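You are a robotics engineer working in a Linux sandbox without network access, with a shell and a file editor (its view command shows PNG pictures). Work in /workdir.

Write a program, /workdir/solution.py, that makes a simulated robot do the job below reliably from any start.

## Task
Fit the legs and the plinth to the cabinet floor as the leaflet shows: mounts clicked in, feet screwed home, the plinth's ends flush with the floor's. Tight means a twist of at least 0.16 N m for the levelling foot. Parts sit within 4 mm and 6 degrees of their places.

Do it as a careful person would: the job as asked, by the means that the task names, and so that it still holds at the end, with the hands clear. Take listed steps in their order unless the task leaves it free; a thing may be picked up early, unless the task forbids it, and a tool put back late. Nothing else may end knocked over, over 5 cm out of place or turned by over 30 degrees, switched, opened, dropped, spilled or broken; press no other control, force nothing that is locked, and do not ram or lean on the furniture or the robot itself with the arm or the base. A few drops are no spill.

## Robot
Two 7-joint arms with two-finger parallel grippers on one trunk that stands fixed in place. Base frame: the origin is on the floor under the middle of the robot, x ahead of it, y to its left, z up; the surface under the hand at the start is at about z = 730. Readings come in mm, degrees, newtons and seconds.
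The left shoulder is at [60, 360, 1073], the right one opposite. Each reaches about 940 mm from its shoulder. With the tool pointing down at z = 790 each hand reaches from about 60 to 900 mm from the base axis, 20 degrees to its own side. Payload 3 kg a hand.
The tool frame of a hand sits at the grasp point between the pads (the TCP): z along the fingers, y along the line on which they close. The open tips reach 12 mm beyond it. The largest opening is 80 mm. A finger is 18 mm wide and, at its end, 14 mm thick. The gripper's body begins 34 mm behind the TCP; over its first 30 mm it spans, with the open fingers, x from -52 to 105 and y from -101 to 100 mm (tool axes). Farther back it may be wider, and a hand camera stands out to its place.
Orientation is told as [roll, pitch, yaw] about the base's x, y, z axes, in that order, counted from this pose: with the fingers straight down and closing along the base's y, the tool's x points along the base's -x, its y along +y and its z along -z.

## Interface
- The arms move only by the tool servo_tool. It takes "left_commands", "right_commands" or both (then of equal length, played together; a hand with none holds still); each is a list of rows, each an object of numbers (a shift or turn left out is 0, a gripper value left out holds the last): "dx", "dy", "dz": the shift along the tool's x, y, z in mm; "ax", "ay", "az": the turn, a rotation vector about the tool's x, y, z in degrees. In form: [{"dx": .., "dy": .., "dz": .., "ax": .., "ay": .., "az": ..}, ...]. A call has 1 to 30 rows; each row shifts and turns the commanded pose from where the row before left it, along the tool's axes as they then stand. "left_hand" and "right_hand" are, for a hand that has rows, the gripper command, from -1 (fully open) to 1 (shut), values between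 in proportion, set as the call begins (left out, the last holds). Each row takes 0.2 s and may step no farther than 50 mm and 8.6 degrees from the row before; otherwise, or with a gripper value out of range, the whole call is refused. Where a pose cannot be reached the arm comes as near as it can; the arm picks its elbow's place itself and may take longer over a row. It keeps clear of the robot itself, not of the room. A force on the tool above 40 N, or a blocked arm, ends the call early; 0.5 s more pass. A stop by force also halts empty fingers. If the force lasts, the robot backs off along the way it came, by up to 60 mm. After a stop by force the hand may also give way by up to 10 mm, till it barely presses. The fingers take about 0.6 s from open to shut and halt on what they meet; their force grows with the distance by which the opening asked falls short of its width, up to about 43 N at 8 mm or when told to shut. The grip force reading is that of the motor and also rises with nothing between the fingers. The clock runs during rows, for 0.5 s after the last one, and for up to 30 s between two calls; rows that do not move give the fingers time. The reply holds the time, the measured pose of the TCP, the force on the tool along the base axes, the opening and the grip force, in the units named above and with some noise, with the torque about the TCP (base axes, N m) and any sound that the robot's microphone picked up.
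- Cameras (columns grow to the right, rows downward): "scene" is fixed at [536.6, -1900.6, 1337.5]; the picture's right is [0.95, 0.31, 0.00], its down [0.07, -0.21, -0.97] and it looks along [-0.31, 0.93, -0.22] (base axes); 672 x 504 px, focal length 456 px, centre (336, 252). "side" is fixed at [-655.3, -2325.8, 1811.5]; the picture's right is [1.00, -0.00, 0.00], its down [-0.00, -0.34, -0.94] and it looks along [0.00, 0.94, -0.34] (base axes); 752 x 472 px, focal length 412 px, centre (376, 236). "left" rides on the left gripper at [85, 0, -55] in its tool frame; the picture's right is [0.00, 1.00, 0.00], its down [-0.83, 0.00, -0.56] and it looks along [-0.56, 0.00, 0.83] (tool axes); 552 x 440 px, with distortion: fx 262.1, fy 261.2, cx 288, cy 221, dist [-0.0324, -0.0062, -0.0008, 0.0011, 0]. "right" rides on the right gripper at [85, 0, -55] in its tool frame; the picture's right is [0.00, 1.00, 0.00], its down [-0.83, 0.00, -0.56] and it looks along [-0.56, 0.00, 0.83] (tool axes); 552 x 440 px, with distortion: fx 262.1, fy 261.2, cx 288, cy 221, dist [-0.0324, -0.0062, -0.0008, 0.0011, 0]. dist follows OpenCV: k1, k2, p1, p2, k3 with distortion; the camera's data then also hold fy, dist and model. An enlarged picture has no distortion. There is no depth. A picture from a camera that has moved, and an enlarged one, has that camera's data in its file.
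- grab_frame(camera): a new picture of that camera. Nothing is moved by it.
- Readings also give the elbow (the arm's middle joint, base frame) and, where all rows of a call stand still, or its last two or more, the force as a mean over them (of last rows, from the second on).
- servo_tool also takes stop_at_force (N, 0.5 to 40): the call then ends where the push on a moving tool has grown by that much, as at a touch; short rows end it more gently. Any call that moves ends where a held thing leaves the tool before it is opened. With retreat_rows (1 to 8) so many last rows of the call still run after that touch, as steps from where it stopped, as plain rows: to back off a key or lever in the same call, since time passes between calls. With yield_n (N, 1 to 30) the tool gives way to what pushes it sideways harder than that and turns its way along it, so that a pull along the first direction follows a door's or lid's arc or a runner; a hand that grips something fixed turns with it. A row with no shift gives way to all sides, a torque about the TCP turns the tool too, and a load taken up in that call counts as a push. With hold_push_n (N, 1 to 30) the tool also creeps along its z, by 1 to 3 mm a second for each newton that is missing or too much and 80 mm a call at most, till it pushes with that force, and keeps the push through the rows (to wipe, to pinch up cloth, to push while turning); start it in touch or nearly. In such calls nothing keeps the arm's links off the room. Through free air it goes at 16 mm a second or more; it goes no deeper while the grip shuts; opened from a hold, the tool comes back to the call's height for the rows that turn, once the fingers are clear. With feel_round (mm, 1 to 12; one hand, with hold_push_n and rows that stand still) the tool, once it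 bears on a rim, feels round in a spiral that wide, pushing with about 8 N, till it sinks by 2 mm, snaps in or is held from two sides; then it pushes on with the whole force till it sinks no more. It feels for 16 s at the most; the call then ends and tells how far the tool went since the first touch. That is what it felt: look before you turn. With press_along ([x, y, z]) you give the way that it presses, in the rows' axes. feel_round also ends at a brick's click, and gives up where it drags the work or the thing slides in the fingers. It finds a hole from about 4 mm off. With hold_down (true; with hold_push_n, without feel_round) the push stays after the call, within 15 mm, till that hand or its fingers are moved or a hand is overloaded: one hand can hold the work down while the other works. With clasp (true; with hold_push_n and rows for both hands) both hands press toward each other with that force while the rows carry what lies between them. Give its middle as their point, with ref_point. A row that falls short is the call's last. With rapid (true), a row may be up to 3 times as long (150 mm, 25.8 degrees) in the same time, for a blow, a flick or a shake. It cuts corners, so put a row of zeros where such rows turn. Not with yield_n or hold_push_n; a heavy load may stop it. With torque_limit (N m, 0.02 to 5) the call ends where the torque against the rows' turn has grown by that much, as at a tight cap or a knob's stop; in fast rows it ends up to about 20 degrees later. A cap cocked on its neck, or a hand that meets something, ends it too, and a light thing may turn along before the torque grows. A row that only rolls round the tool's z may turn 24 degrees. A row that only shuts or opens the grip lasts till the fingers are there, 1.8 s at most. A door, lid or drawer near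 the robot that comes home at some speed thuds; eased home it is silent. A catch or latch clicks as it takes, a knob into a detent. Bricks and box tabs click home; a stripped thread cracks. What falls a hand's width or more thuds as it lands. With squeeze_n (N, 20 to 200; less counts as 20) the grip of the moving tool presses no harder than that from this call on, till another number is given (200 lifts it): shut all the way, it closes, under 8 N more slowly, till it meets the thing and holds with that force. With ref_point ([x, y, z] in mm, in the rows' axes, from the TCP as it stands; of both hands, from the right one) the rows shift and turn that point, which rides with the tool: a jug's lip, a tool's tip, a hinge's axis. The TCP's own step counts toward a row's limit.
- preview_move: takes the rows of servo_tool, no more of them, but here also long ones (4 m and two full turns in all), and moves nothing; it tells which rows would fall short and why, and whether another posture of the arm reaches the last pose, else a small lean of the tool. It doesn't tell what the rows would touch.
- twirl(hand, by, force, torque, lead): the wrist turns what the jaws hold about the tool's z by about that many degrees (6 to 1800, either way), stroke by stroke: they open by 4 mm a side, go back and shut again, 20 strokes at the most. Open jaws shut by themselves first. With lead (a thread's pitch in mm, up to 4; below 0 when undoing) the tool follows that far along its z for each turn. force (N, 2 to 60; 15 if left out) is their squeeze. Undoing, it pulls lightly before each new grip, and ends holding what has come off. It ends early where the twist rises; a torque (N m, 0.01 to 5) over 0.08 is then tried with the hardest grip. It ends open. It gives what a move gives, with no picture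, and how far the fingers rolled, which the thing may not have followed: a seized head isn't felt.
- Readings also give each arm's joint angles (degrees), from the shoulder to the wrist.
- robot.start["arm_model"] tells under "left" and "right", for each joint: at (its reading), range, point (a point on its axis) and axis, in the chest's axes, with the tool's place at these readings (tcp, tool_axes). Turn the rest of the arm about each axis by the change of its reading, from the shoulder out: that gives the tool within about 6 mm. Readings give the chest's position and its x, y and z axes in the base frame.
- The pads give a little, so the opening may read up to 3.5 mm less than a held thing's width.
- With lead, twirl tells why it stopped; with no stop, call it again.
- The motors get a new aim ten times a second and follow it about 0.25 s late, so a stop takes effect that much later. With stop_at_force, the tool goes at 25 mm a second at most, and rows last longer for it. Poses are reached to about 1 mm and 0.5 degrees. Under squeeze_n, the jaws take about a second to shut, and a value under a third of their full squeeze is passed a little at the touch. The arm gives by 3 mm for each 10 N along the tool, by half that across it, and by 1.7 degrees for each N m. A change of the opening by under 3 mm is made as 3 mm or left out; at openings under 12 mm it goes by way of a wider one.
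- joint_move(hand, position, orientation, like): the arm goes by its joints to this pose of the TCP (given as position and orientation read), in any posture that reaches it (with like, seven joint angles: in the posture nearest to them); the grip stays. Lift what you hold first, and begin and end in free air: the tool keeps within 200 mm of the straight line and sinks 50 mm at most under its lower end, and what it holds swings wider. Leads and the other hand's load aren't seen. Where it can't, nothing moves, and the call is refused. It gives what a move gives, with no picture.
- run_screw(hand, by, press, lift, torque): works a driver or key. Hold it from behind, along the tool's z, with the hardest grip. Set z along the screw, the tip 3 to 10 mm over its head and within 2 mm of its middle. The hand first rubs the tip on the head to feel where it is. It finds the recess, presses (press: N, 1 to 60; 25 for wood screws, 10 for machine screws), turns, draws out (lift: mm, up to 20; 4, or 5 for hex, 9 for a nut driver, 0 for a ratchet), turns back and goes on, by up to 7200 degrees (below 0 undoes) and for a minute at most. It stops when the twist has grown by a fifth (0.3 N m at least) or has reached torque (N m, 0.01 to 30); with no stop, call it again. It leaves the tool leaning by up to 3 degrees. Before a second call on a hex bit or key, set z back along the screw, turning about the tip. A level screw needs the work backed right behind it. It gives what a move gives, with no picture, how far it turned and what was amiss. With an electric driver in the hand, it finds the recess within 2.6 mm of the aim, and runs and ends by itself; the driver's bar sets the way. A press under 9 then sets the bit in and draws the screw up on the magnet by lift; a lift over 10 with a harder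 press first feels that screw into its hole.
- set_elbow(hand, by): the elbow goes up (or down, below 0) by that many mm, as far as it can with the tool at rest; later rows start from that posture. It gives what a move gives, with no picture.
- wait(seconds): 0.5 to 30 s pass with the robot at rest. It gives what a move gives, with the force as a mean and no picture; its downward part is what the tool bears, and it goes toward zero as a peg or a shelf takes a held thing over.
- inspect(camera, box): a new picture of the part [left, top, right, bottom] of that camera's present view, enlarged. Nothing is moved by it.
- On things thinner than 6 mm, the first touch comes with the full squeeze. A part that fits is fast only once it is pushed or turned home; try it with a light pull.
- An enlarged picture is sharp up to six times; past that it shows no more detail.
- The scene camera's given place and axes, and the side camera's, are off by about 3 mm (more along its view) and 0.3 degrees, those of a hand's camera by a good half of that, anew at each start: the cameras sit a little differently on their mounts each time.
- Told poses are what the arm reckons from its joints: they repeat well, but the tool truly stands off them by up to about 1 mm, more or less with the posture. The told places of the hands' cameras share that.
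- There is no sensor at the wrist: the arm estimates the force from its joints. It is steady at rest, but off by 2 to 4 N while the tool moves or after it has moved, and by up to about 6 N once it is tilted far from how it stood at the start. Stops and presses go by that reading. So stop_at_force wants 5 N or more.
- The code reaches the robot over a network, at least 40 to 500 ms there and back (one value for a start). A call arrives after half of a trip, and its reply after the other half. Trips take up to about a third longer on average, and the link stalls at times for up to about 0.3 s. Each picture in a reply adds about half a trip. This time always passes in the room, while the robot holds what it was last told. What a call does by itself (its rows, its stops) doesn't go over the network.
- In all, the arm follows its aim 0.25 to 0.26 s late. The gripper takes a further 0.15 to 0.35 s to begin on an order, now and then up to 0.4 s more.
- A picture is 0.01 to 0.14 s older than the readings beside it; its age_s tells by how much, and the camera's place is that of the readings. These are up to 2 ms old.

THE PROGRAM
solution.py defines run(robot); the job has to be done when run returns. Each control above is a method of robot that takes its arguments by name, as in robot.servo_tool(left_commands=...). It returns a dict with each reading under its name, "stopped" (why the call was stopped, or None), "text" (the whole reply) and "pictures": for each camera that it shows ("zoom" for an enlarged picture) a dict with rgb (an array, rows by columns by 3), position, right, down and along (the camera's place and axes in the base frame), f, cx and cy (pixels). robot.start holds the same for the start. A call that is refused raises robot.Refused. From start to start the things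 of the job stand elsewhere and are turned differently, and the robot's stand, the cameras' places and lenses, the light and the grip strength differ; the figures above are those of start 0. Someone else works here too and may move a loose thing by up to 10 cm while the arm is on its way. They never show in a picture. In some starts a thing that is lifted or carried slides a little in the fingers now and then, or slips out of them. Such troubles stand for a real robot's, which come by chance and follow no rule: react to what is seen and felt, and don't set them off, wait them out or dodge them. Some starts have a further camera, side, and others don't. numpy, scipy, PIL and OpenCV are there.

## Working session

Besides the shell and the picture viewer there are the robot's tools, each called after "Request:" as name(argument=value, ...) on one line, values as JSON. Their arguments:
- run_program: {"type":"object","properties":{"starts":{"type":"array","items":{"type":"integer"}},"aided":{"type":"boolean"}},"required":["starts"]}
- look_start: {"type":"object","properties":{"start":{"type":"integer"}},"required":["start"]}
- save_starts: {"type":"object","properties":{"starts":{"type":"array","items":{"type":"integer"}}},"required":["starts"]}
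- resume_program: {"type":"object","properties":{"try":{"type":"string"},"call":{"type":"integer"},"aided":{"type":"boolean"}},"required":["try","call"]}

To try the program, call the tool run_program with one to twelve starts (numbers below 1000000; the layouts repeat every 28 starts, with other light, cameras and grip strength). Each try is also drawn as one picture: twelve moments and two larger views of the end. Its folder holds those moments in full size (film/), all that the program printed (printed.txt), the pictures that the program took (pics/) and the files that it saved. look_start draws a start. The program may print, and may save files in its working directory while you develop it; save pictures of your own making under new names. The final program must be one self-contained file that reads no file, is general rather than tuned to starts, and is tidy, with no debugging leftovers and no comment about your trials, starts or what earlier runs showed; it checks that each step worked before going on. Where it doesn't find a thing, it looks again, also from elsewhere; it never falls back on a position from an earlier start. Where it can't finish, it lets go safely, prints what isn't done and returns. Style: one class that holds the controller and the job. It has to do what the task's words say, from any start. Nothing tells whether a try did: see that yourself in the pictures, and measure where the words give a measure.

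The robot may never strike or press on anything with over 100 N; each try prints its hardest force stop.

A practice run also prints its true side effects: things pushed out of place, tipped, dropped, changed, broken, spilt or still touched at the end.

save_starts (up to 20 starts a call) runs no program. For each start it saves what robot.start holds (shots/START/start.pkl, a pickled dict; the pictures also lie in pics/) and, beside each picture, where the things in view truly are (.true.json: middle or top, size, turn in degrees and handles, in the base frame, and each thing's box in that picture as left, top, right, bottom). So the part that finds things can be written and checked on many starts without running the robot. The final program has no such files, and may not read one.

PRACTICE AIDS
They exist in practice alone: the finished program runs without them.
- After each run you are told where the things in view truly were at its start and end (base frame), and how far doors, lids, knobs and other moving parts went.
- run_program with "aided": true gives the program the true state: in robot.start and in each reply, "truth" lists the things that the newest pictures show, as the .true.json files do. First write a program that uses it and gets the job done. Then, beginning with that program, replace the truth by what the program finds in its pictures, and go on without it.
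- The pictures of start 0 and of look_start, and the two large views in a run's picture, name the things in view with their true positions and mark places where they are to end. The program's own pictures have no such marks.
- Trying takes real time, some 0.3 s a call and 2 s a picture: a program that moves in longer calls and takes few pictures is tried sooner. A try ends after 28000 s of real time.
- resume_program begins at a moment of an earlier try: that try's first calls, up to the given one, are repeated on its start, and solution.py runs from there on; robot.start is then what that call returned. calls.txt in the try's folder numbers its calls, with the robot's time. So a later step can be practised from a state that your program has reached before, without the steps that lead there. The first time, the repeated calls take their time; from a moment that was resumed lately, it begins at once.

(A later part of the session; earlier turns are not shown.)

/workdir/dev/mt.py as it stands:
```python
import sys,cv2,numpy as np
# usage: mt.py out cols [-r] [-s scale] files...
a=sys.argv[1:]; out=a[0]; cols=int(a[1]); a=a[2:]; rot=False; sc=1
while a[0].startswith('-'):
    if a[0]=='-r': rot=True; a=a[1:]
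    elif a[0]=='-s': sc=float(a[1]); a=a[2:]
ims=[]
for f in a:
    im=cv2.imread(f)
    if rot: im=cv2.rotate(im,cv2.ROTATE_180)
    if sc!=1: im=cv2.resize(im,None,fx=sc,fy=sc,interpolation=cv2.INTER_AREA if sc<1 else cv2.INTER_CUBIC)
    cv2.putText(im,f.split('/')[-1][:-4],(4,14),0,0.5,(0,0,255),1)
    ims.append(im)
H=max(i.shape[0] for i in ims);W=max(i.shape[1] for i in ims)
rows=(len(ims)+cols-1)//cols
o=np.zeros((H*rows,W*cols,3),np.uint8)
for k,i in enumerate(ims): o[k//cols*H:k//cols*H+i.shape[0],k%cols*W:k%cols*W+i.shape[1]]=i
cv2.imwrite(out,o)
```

Request:
resume_program(try="018_start0", call=162, aided=true)

```text
start 0: the program ran to its end; ended at 316 s after 30 calls; force stops 0; side effects: lg clip1 is still touched; picture: runs/020_start0/film.png
truly, at the start (base frame, mm): cabinet leg middle [787.0, -51.0, 769.0], turned -41.0 degrees; cabinet leg middle [831.0, 137.0, 769.0], turned 18.0 degrees; cabinet leg middle [634.0, -33.0, 769.0], turned 106.0 degrees; cabinet leg middle [891.0, -49.0, 769.0], turned -10.0 degrees; plinth clip middle [471.0, 469.0, 747.0], turned -102.0 degrees; plinth clip middle [392.0, 269.0, 747.0], turned 45.0 degrees; plinth board middle [727.0, 181.0, 778.0], turned -90.0 degrees; leg mount middle [576.0, 581.0, 747.0], turned -27.0 degrees; levelling foot middle [876.0, -164.0, 744.0], turned 160.0 degrees; leg mount middle [403.0, 183.0, 747.0], turned 175.0 degrees; levelling foot middle [357.0, -242.0, 744.0], turned 48.0 degrees; leg mount middle [399.0, 384.0, 747.0], turned -74.0 degrees; levelling foot middle [528.0, -266.0, 744.0], turned -128.0 degrees; leg mount middle [688.0, 608.0, 747.0], turned 121.0 degrees; levelling foot middle [419.0, -105.0, 744.0], turned 150.0 degrees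; leg board middle [611.0, -125.0, 740.0], turned -90.0 degrees
truly, at the end (base frame, mm): cabinet leg middle [787.0, -51.0, 769.0], turned -41.0 degrees; cabinet leg middle [831.0, 137.0, 769.0], turned 18.0 degrees; cabinet leg middle [634.0, -33.0, 769.0], turned 106.0 degrees; cabinet leg middle [891.0, -49.0, 769.0], turned -10.0 degrees; plinth clip middle [536.0, 37.0, 797.0], turned -90.0 degrees; plinth clip middle [392.0, 269.0, 747.0], turned 45.0 degrees; plinth board middle [727.0, 181.0, 778.0], turned -90.0 degrees; leg mount middle [546.0, 262.0, 763.0], turned -90.0 degrees; levelling foot middle [876.0, -164.0, 744.0], turned 160.0 degrees; leg mount middle [546.0, 37.0, 763.0], turned 90.0 degrees; levelling foot middle [357.0, -242.0, 744.0], turned 48.0 degrees; leg mount middle [641.0, 262.0, 763.0], turned 90.0 degrees; levelling foot middle [528.0, -266.0, 744.0], turned -128.0 degrees; leg mount middle [641.0, 38.0, 763.0], turned 90.0 degrees; levelling foot middle [419.0, -105.0, 744.0], turned 150.0 degrees; leg board middle [611.0, -125.0, 740.0], turned -90.0 degrees
[297] above [ 1.84  0.89 24.37] [-0.3  0.2  0.1] [-1.1  0.2 -0.5] 
[300] touch [ 1.84  0.89 21.87] [-0.3  0.2  0.1] [-0.4 -0.1  0.2] 
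[302] wait [ 1.94  0.89 21.87] [-0.3  0.2  0.1] [-0.2 -0.3  0.1] 
[305] open [ 1.94  0.89 21.77] [-0.3  0.2  0.1] [-0.2 -0.2 -0.2] 
[308] wait [ 1.94  0.89 21.77] [-0.3  0.2  0.1] [-0.3 -0.3 -0.2] 
[311] shut [ 2.04  0.89 21.77] [-0.3  0.2  0.1] [-0.2 -0.2  0. ] 
[313] press [ 2.34  0.62 21.77] [-0.2  0.2  0.1] [-7.2  7.1 29.2] 
[316] press [ 2.59 -0.08 21.97] [-0.2  0.  -0.2] [-6.4  5.2 28.6]
```

```bash
cd /workdir && python3 dev/mt.py /tmp/m.png 4 -s 0.75 runs/020_start0/s?.png
```

```text
(no output)
```

View /tmp/m.png

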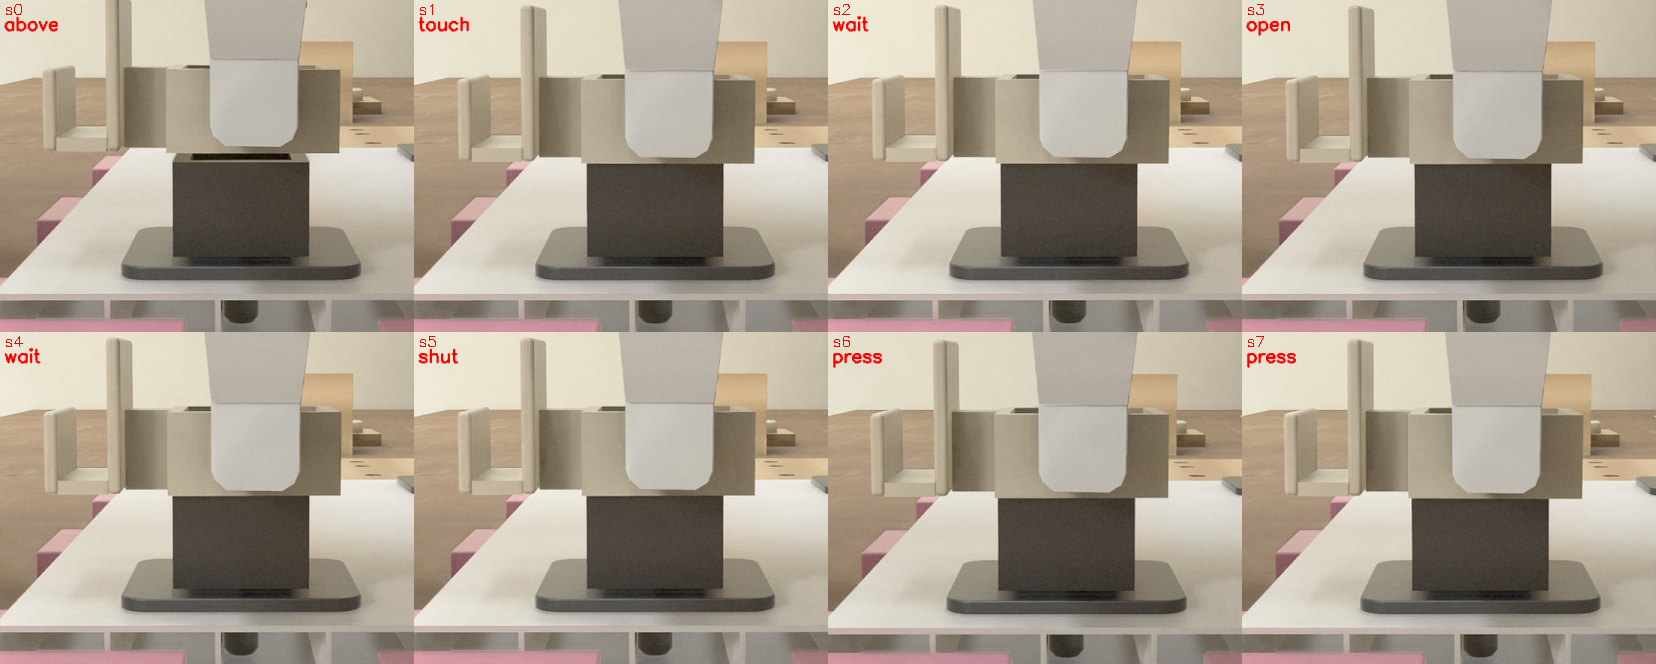

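```bash
cd /workdir && cut -c1-150 runs/013_start0/printed.txt | head -30; ls runs/013_start0 | head -20
```

```text
above t=108.9 [546.6, 37.6, 797.4] [-0.1, -0.4, -0.1] F [-0.5, 0.6, -0.8] T [-0.16, -0.06, -0.08] gap 36.6 
down t=110.4 [546.5, 37.7, 796.5] [-0.1, -0.4, -0.1] F [-0.5, 0.8, 0.0] T [-0.26, -0.13, -0.15] gap 36.6 
down t=111.6 [546.7, 37.6, 795.3] [-0.1, -0.4, -0.1] F [0.0, -0.2, -0.1] T [-0.05, 0.1, -0.03] gap 36.6 
down t=112.8 [546.4, 37.7, 794.5] [-0.1, -0.4, -0.1] F [-0.4, -0.3, 0.8] T [-0.04, 0.05, -0.07] gap 36.6 
down t=114.0 [546.4, 37.6, 794.5] [-0.2, -0.4, -0.1] F [-0.7, 0.0, 2.7] T [-0.02, 0.06, -0.07] gap 36.6 
down t=115.4 [546.4, 37.5, 794.5] [-0.2, -0.4, -0.1] F [-1.4, 0.4, 5.4] T [0.0, 0.09, -0.07] gap 36.6 
down t=116.6 [546.5, 37.4, 794.5] [-0.2, -0.3, -0.1] F [-2.3, 0.9, 7.6] T [-0.01, 0.1, -0.07] gap 36.6 
down t=117.8 [546.5, 37.4, 794.4] [-0.2, -0.4, -0.1] F [-3.2, 1.4, 10.3] T [-0.01, 0.11, -0.07] gap 36.6 
down t=119.2 [546.5, 37.2, 794.4] [-0.2, -0.4, -0.1] F [-4.0, 1.6, 12.4] T [0.04, 0.13, -0.07] gap 36.6 
down t=120.4 [546.5, 37.3, 794.4] [-0.2, -0.4, -0.1] F [-4.9, 2.3, 14.7] T [0.0, 0.13, -0.05] gap 36.6 
down t=121.6 [546.6, 37.3, 794.0] [-0.2, -0.4, 0.0] F [-5.1, 2.1, 15.9] T [-0.04, 0.08, -0.03] gap 36.6 
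down t=123.0 [547.0, 37.2, 793.1] [-0.2, -0.4, 0.0] F [-5.7, 1.9, 15.2] T [-0.04, 0.01, -0.03] gap 36.6 
down t=124.2 [547.4, 37.2, 791.5] [-0.3, -0.4, 0.0] F [-5.6, 2.3, 14.8] T [0.03, 0.02, -0.01] gap 36.6 
down t=125.4 [547.4, 37.2, 791.5] [-0.3, -0.4, 0.0] F [-5.7, 2.3, 14.9] T [0.03, 0.03, -0.02] gap 36.6 
down t=126.6 [547.5, 37.1, 791.0] [-0.2, -0.3, 0.1] F [-6.8, 3.1, 16.6] T [-0.06, 0.17, 0.02] gap 36.6 
  push t=129.4 [547.6, 37.1, 773.6] [-0.2, -0.3, 0.2] F [-8.9, 3.1, 17.1] T [-0.08, -0.3, -0.02] gap 36.6 
  push t=132.0 [547.7, 37.0, 773.4] [0.0, -0.1, 0.1] F [-10.4, 2.4, 26.4] T [0.08, -0.14, -0.03] gap 36.6 
  push t=134.6 [547.7, 37.0, 773.4] [0.0, -0.2, 0.1] F [-10.5, 2.1, 26.0] T [0.11, -0.16, 0.01] gap 36.6 
a0.png
a1.png
a2.png
a3.png
a4.png
a5.png
b0.png
calls.txt
film
film.png
pics
printed.txt
solution.py
```

```bash
cd /workdir && ls dev runs | head -120 && wc -l dev/p*.py
```

```text
dev:
all.py
base.py
build.sh
e1.py
e2.py
e3.py
e4.py
e5.py
e6.py
e7.py
e8.py
mt.py
old_p5_v1.txt
p1_geom.py
p2_models.py
p3_find.py
p4_plan.py
p5_ctrl.py
p6_plinth.py
p7_work.py
p9_run.py
par.sh
res.sh
sv.py
tp.py
truth.py
vt.py
x_common.py
x_dbg.py

runs:
003_start0
004_start0
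005_start0
006_start0
007_start0
008_start0
009_start0
010_start0
011_start0
012_start0
013_start0
014_start1
014_start14
014_start15
014_start19
014_start20
014_start25
014_start3
014_start5
015_start0
016_start0
016_start20
016_start25
017_start20
018_start0
018_start1
018_start20
018_start25
019_start0
020_start0
  257 dev/p1_geom.py
   92 dev/p2_models.py
  183 dev/p3_find.py
  109 dev/p4_plan.py
  659 dev/p5_ctrl.py
    5 dev/p6_plinth.py
   49 dev/p7_work.py
    4 dev/p9_run.py
 1358 total
```

```bash
cd /workdir && cat dev/p1_geom.py dev/p2_models.py
```

```text
"""Fits leg mounts, plinth clips, legs, levelling feet and the plinth to a cabinet floor.

Lengths are in mm and poses are 4x4 matrices in the robot's base frame.
"""
from functools import lru_cache
from types import SimpleNamespace as Record

import cv2
import numpy as np
from scipy import ndimage
from scipy.spatial.transform import Rotation

X, Y, Z = np.eye(3)


# ---------------------------------------------------------------- poses

def turn(axis, degrees):
    return cv2.Rodrigues(np.radians(degrees) * np.asarray(axis, float))[0]


def pose(rotation=np.eye(3), position=(0, 0, 0)):
    out = np.eye(4)
    out[:3, :3], out[:3, 3] = rotation, position
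    return out


def inverse(frame):
    return pose(frame[:3, :3].T, -frame[:3, :3].T @ frame[:3, 3])


def apply(frame, points):
    return np.asarray(points, float) @ frame[:3, :3].T + frame[:3, 3]


def shifted(frame, by):
    return pose(frame[:3, :3], frame[:3, 3] + by)


def unit(vector):
    return vector / np.maximum(np.linalg.norm(vector, axis=-1, keepdims=True), 1e-9)


def turn_between(first, second):
    """Rotation vector (degrees, base axes) from one pose's orientation to another's."""
    return Rotation.from_matrix(second[:3, :3] @ first[:3, :3].T).as_rotvec(degrees=True)


def distance(first, second):
    return float(np.linalg.norm(first[:3, 3] - second[:3, 3]))


def angle(first, second):
    return float(np.degrees(np.arccos(np.clip(((first[:3, :3] * second[:3, :3]).sum() - 1) / 2, -1, 1))))


def lean(frame):
    """Degrees between a pose's z axis and straight up."""
    return float(np.degrees(np.arccos(np.clip(frame[2, 2], -1, 1))))


def heading(vector):
    return float(np.degrees(np.arctan2(vector[1], vector[0])))


def wrapped(degrees, period=360):
    return (degrees + period / 2) % period - period / 2


# ---------------------------------------------------------------- shapes

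def circle(radius, x=0.0, y=0.0, sides=32):
    angles = np.arange(sides) * 2 * np.pi / sides
    return np.c_[x + radius * np.cos(angles), y + radius * np.sin(angles)]


def rectangle(x0, x1, y0, y1):
    return np.array([[x0, y0], [x1, y0], [x1, y1], [x0, y1]], float)


def square(side):
    return rectangle(-side / 2, side / 2, -side / 2, side / 2)


def rounded_square(side, radius):
    angles = np.radians(np.linspace(0, 90, 5))
    corner = side / 2 - radius + radius * np.c_[np.cos(angles), np.sin(angles)]
    return np.vstack([corner @ turn(Z, 90 * k)[:2, :2].T for k in range(4)])


def prism(outline, bottom, top, holes=(), soft=False):
    """An upright convex prism with holes in its top. Soft edges only count as outlines."""
    along = unit(np.roll(outline, -1, 0) - outline)
    walls = np.c_[along[:, 1], -along[:, 0], np.zeros(len(outline))]
    lower, upper = (np.c_[outline, np.full(len(outline), z)] for z in (bottom, top))
    edges = []
    for i in range(len(outline)):
        j = (i + 1) % len(outline)
        edges.append((upper[i], upper[j], Z, walls[i], soft))
        edges.append((lower[i], lower[j], -Z, walls[i], True))
        edges.append((lower[j], upper[j], walls[i], walls[j], soft or len(outline) > 4))
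    for hole in holes:
        rim = np.c_[hole, np.full(len(hole), top)]
        for a, b in zip(rim, np.roll(rim, -1, 0)):
            edges.append((a, b, Z, np.cross(Z, unit(b - a)), soft))
    offsets = np.r_[(walls * lower).sum(1), top, -bottom]
    return Record(corners=np.vstack([lower, upper]), normals=np.vstack([walls, Z, -Z]), offsets=offsets, edges=edges)


def rod(radius, x, bottom, top):
    """An upright cylinder of which only the sides count as edges."""
    solid = prism(circle(radius, x, sides=16), bottom, top)
    solid.edges = solid.edges[2::3]
    return solid


def shape(*solids, spacing=2.0):
    """Solids joined to one body, with points along its edges for matching and over its skin for clearance."""
    rows, skin = [], []
    for solid in solids:
        for a, b, face, other, outline_only in solid.edges:
            count = max(1, int(np.linalg.norm(b - a) / spacing + 0.37))
            for share in (np.arange(count) + 0.5) / count:
                rows.append(np.r_[a + share * (b - a), unit(b - a), face, other, outline_only])
        skin.append(solid.corners)
    rows = np.array(rows)
    skin = np.vstack(skin + [rows[:, :3]])
    skin = skin[np.unique(np.round(skin / 4), axis=0, return_index=True)[1]]
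    corners = np.vstack([solid.corners for solid in solids])
    return Record(solids=solids, points=rows[:, :3], tangents=rows[:, 3:6], faces=rows[:, 6:9], others=rows[:, 9:12],
                  outline_only=rows[:, 12] > 0, skin=skin, corners=corners,
                  middle=(corners.min(0) + corners.max(0)) / 2)


def hidden(solids, points, eye, grow=-0.1):
    """Which points lie behind or inside the solids, seen from the eye."""
    out = np.zeros(len(points), bool)
    for solid in solids:
        outside = points @ solid.normals.T - (solid.offsets + grow)
        rate = (eye - points) @ solid.normals.T
        crossing = -outside / np.where(np.abs(rate) < 1e-9, 1e-9, rate)
        enters = np.where(rate < -1e-9, crossing, 0).max(1).clip(0)
        leaves = np.where(rate < -1e-9, 1, crossing).min(1).clip(None, 1)
        out |= enters < leaves
    return out


# ---------------------------------------------------------------- pictures

def make_view(picture):
    """A picture without distortion, its camera's pose (x right, y down, z along) and what stands in front of it."""
    axes = Rotation.from_matrix(np.c_[picture["right"], picture["down"], picture["along"]]).as_matrix()
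    lens = np.array([[picture["f"], 0, picture["cx"] - 0.5], [0, picture.get("fy", picture["f"]), picture["cy"] - 0.5], Z])
    rgb = np.asarray(picture["rgb"])
    size = rgb.shape[1::-1]
    if np.any(picture.get("dist", 0)):
        maps = cv2.initUndistortRectifyMap(lens, np.array(picture["dist"], float), None, lens, size, cv2.CV_32FC1)
        rgb = cv2.remap(rgb, *maps, cv2.INTER_CUBIC, borderMode=cv2.BORDER_REPLICATE)
    return Record(rgb=rgb, pose=pose(axes, picture["position"]), lens=lens, size=np.array(size), blurred={}, blockers=[])


def project(view, points):
    local = apply(inverse(view.pose), np.atleast_2d(points))
    return (local[:, :2] / np.maximum(local[:, 2:], 1.0)).clip(-3, 3) * np.diag(view.lens)[:2] + view.lens[:2, 2]


def in_picture(view, pixels, border=2):
    return ((pixels >= border) & (pixels <= view.size - 1 - border)).all(1)


def blocked(view, points):
    out = np.zeros(len(points), bool)
    for body, at in view.blockers:
        back = inverse(at)
        out |= hidden(body.solids, apply(back, points), apply(back, view.pose[:3, 3]), grow=0.6)
    return out


def log_image(view, step=1):
    if step not in view.blurred:
        view.blurred[step] = np.log(cv2.GaussianBlur(view.rgb.astype(np.float32), (0, 0), 0.8 * step) + 14)
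    return view.blurred[step]


def sample(image, pixels):
    return cv2.remap(image, pixels.astype(np.float32), None, cv2.INTER_LINEAR, borderMode=cv2.BORDER_REPLICATE)


def match_edges(view, body, at, reach):
    """For the body's visible edge points: how far (mm, across the edge) the picture shows an edge, and how clearly."""
    eye = apply(inverse(at), view.pose[:3, 3])
    facing, other = (((eye - body.points) * normals).sum(1) > 0 for normals in (body.faces, body.others))
    index = np.flatnonzero(np.where(body.outline_only, facing ^ other, facing | other))
    index = index[in_picture(view, project(view, apply(at, body.points[index])), 3)]
    index = index[~hidden(body.solids, body.points[index], eye)]
    index = index[~blocked(view, apply(at, body.points[index]))]
    if len(index) < 3:
        return None
    points, tangents = apply(at, body.points[index]), body.tangents[index] @ at[:3, :3].T
    across = unit(np.cross(points - view.pose[:3, 3], tangents))
    pixels = project(view, points)
    along = unit(project(view, points + 0.1 * tangents) - pixels)
    normal = along[:, ::-1] * [1, -1]
    scale = ((project(view, points + 0.1 * across) - pixels) * normal).sum(1) / 0.1
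    normal, scale = normal * np.sign(scale)[:, None], np.abs(scale).clip(1e-3)
    span = max(reach * np.median(scale), 2.0)
    step = 1 if span < 12 else 2 if span < 26 else 4
    offsets = np.arange(-int(span / step) - 3, int(span / step) + 4) * step
    lines = pixels[:, None] + offsets[None, :, None] * normal[:, None]
    profile = sum(sample(log_image(view, step), lines + k * step * along[:, None]) for k in (-1.5, 0, 1.5)) / 3
    slope = np.linalg.norm(profile[:, 2:] - profile[:, :-2], axis=2) / np.sqrt(3)
    before, here, after = slope[:, :-2], slope[:, 1:-1], slope[:, 2:]
    merit = (here >= before) * (here >= after) * here / (here + 0.12) * np.exp(-(offsets[2:-2] / span) ** 2)
    rows, best = np.arange(len(index)), merit.argmax(1)
    before, here, after = before[rows, best], here[rows, best], after[rows, best]
    peak = offsets[2:-2][best] + step * (0.5 * (after - before) / np.maximum(2 * here - before - after, 1e-6)).clip(-1, 1)
    return Record(index=index, points=points, across=across, miss=peak / scale, grain=1 / np.median(scale),
                  clarity=here ** 2 / (here ** 2 + 0.045 ** 2) * (merit[rows, best] > 0))


def edge_terms(found, about, reach):
    """Rows, residuals and robust weights of the least squares problem for a small turn about a point and a shift."""
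    rows = np.c_[np.cross(found.points - about, found.across) * np.pi / 180, found.across]
    spread = max(reach / 3, 0.6 * found.grain)
    weight = found.clarity / (1 + (found.miss / spread) ** 2) ** 2 / max(spread, 0.3) ** 2
    return rows, found.miss, weight


def fit_pose(views, body, start, slack, reaches=(4, 3, 2, 2, 1.2, 0.8, 0.6), axes=np.eye(3)):
    """Moves a body till its edges lie on the pictures'. Slack: expected error of the start about and along the axes."""
    at, about = start, apply(start, body.middle)
    both = np.kron(np.eye(2), axes)
    prior = both @ np.diag(1 / np.square(slack)) @ both.T
    for reach in reaches:
        centre = apply(at, body.middle)
        matrix, vector = prior.copy(), -prior @ np.r_[turn_between(start, at), centre - about]
        for view in views:
            found = match_edges(view, body, at, reach)
            if found:
                rows, miss, weight = edge_terms(found, centre, reach)
                matrix += (rows.T * weight) @ rows
                vector += (rows.T * weight) @ miss
        step = np.linalg.solve(matrix, vector)
        rotation = Rotation.from_rotvec(step[:3], degrees=True).as_matrix() @ at[:3, :3]
        at = pose(rotation, centre + step[3:] - rotation @ body.middle)
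    return at


def edge_score(views, body, at, within=0.6):
    """The share of the body's visible edges that the pictures confirm."""
    marks = []
    for view in views:
        found = match_edges(view, body, at, 1.5 * within)
        if found:
            marks.append(found.clarity * np.exp(-(found.miss / max(within, found.grain)) ** 2))
    marks = np.concatenate(marks or [[]])
    return float(marks.sum() / max(len(marks), 25))


# ---------------------------------------------------------------- the things and the hand

TABLE = 730.0
FLOOR_TOP = TABLE + 26
SEATS = [(55, -112), (55, 112), (-40, -112), (-40, 112)]
FRONT = (2, 3)
NEEDED = {"mount": 4, "clip": 2, "leg": 4, "foot": 4}
PLATE, LEG_LENGTH, CHANNEL = 3.0, 77.5, 37.2

SHAPES = {
    "mount": shape(prism(rounded_square(51.9, 5.7), 0.1, 2.9, soft=True), prism(square(30.15), 3, 24, [square(22.7)]),
                   *(prism(circle(3.9, x, sides=12), -10.6, 0, soft=True) for x in (-16, 16))),
    "clip": shape(prism(square(37.4), 0, 18, [square(31)]), prism(rectangle(18, 30, -6, 6), 0, 17.95, soft=True),
                  prism(rectangle(29.2, 31.6, -15.85, 15.85), 0, 33.6, soft=True),
                  prism(rectangle(42.9, 45.4, -15.85, 15.85), 0, 17.6, soft=True),
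                  prism(rectangle(31, 43.5, -15.8, 15.8), 0, 3.1, soft=True)),
    "leg": shape(prism(square(21.7), 0, 20.8, soft=True), prism(circle(14.55), 20.8, LEG_LENGTH, [circle(10.28)])),
    "foot": shape(prism(circle(22.9, sides=48), 0, 15.7), prism(circle(8.8, sides=16), -13, 0, soft=True)),
    "floor": shape(prism(rectangle(-90, 90, -150, 150), -8, 0,
                         [circle(4.25, x, y + dy, 24) for x, y in SEATS for dy in (-16, 16)], soft=True), spacing=4),
    "plinth": shape(prism(rectangle(-5, 5, -150, 150), 0, 85), spacing=4),
    "mount board": shape(prism(rectangle(-80, 80, -85, 85), 0, 18), spacing=5),
    "leg board": shape(prism(rectangle(-130, 130, -75, 75), 0, 20), spacing=5),
    "leaflet": shape(prism(rectangle(0, 340, -210, 210), -1, 0, soft=True), spacing=6),
}
JIG = shape(prism(rectangle(-104, 104, -164, 164), -26, -5), spacing=50)
PEGS = shape(rod(3.9, -16, -9.5, -3), rod(3.9, 16, -9.5, -3), spacing=0.4)
STAND = shape(prism(rectangle(-26, 26, -102, 102), -6, 16), spacing=50)

# The share of a thing's edges that a close picture has to confirm for it to count as seen, and as seen for sure.
SEEN = {"mount": 0.5, "clip": 0.55, "leg": 0.5, "foot": 0.4, "floor": 0.6, "plinth": 0.5}
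SURE = {"mount": 0.7, "clip": 0.75, "leg": 0.65, "foot": 0.6, "floor": 0.8, "plinth": 0.7}
TOUCH_BIAS = {"mount": 0.0, "clip": 0.0, "leg": 0.0, "foot": 0.0}

# How each thing may lie: its turn from upright, the yaw after which it looks the same, the steps to try and a weight.
RESTS = {
    "mount": [(turn(X, 0), 90, 10, 1), (turn(X, 27), 360, 15, 0.95), (turn(X, 118), 360, 15, 0.85),
              (turn(Y, 118), 360, 15, 0.85), (turn(X, 180), 90, 15, 0.85)],
    "clip": [(turn(X, 0), 360, 10, 1), (turn(X, 90), 360, 15, 0.85), (turn(X, -90), 360, 15, 0.85),
             (turn(Y, 90), 360, 15, 0.85), (turn(Y, -90), 360, 15, 0.85), (turn(Y, -162), 360, 15, 0.85)],
    "leg": [(turn(X, 0), 90, 90, 1), (turn(X, 90), 360, 10, 0.95), (turn(X, 180), 90, 30, 0.85)],
    "foot": [(turn(X, 0), 360, 360, 1), (turn(X, 39), 360, 20, 0.95), (turn(X, 90), 360, 15, 0.85),
             (turn(X, 180), 360, 360, 0.85)],
    "floor": [(turn(X, 0), 360, 2, 1)],
    "plinth": [(turn(X, 0), 180, 1, 1)],
    "mount board": [(turn(X, 0), 180, 2, 1)],
    "leg board": [(turn(X, 0), 180, 2, 1)],
    "leaflet": [(turn(Z, -25) @ turn(Y, -57), 50, 1, 1)],
}

DOWN = np.diag([-1.0, 1.0, -1.0])
CAMERA = pose(np.c_[Y, [-0.8269, 0, -0.5624], [-0.5624, 0, 0.8269]], [85, 0, -55])
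HANDS = ("left", "right")
ROW_KEYS = ("dx", "dy", "dz", "ax", "ay", "az")
SIDE = {"left": 1, "right": -1}


def finger_boxes(gap):
    """The fingers in the tool's frame, as rows of x0, x1, y0, y1, z0, z1."""
    half = gap / 2
    boxes = np.array([[-9, 9, half, half + 14, -6, 12], [-10, 10, half + 7, half + 21, -16, -6],
                      [-11, 11, half + 11, half + 27, -34, -16]])
    return np.vstack([boxes, boxes[:, [0, 1, 3, 2, 4, 5]] * [1, 1, -1, -1, 1, 1]])


PALM_BOXES = np.array([[-19, 19, -103, 103, -70, -34], [-28, 28, -103, 103, -150, -70], [-54, -19, -18, 18, -84, -45],
                       [72, 110, -15, 15, -85, -47], [19, 80, -8, 8, -100, -70]], float)


def box_body(boxes):
    return Record(solids=[prism(rectangle(*box[:4]), *box[4:]) for box in boxes])


def tool_pose(position, yaw=0.0, tilt=(0, 0, 0)):
    """The tool pointing down, turned by yaw and then leant by a level rotation vector."""
    return pose(turn(tilt, 1) @ turn(Z, yaw) @ DOWN, position)


def yaw_and_tilt(tool):
    x, y, z = tool[:3, 2]
    tilt = unit(np.array([y, -x, 0])) * np.degrees(np.arctan2(np.hypot(x, y), -z))
    return heading(turn(tilt, -1) @ -tool[:3, 0]), tilt


def viewpoint(target, away, slope, bearing, facing_back=False):
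    """The tool pose whose camera looks at a point from that far, down that slope and along that bearing."""
    pitch = 55.8 - slope if not facing_back else 124.2 - slope
    tool = tool_pose((0, 0, 0), bearing + 180 * facing_back, -pitch * turn(Z, bearing) @ Y)
    camera = tool @ CAMERA
    return shifted(tool, target - away * camera[:3, 2] - camera[:3, 3])
```

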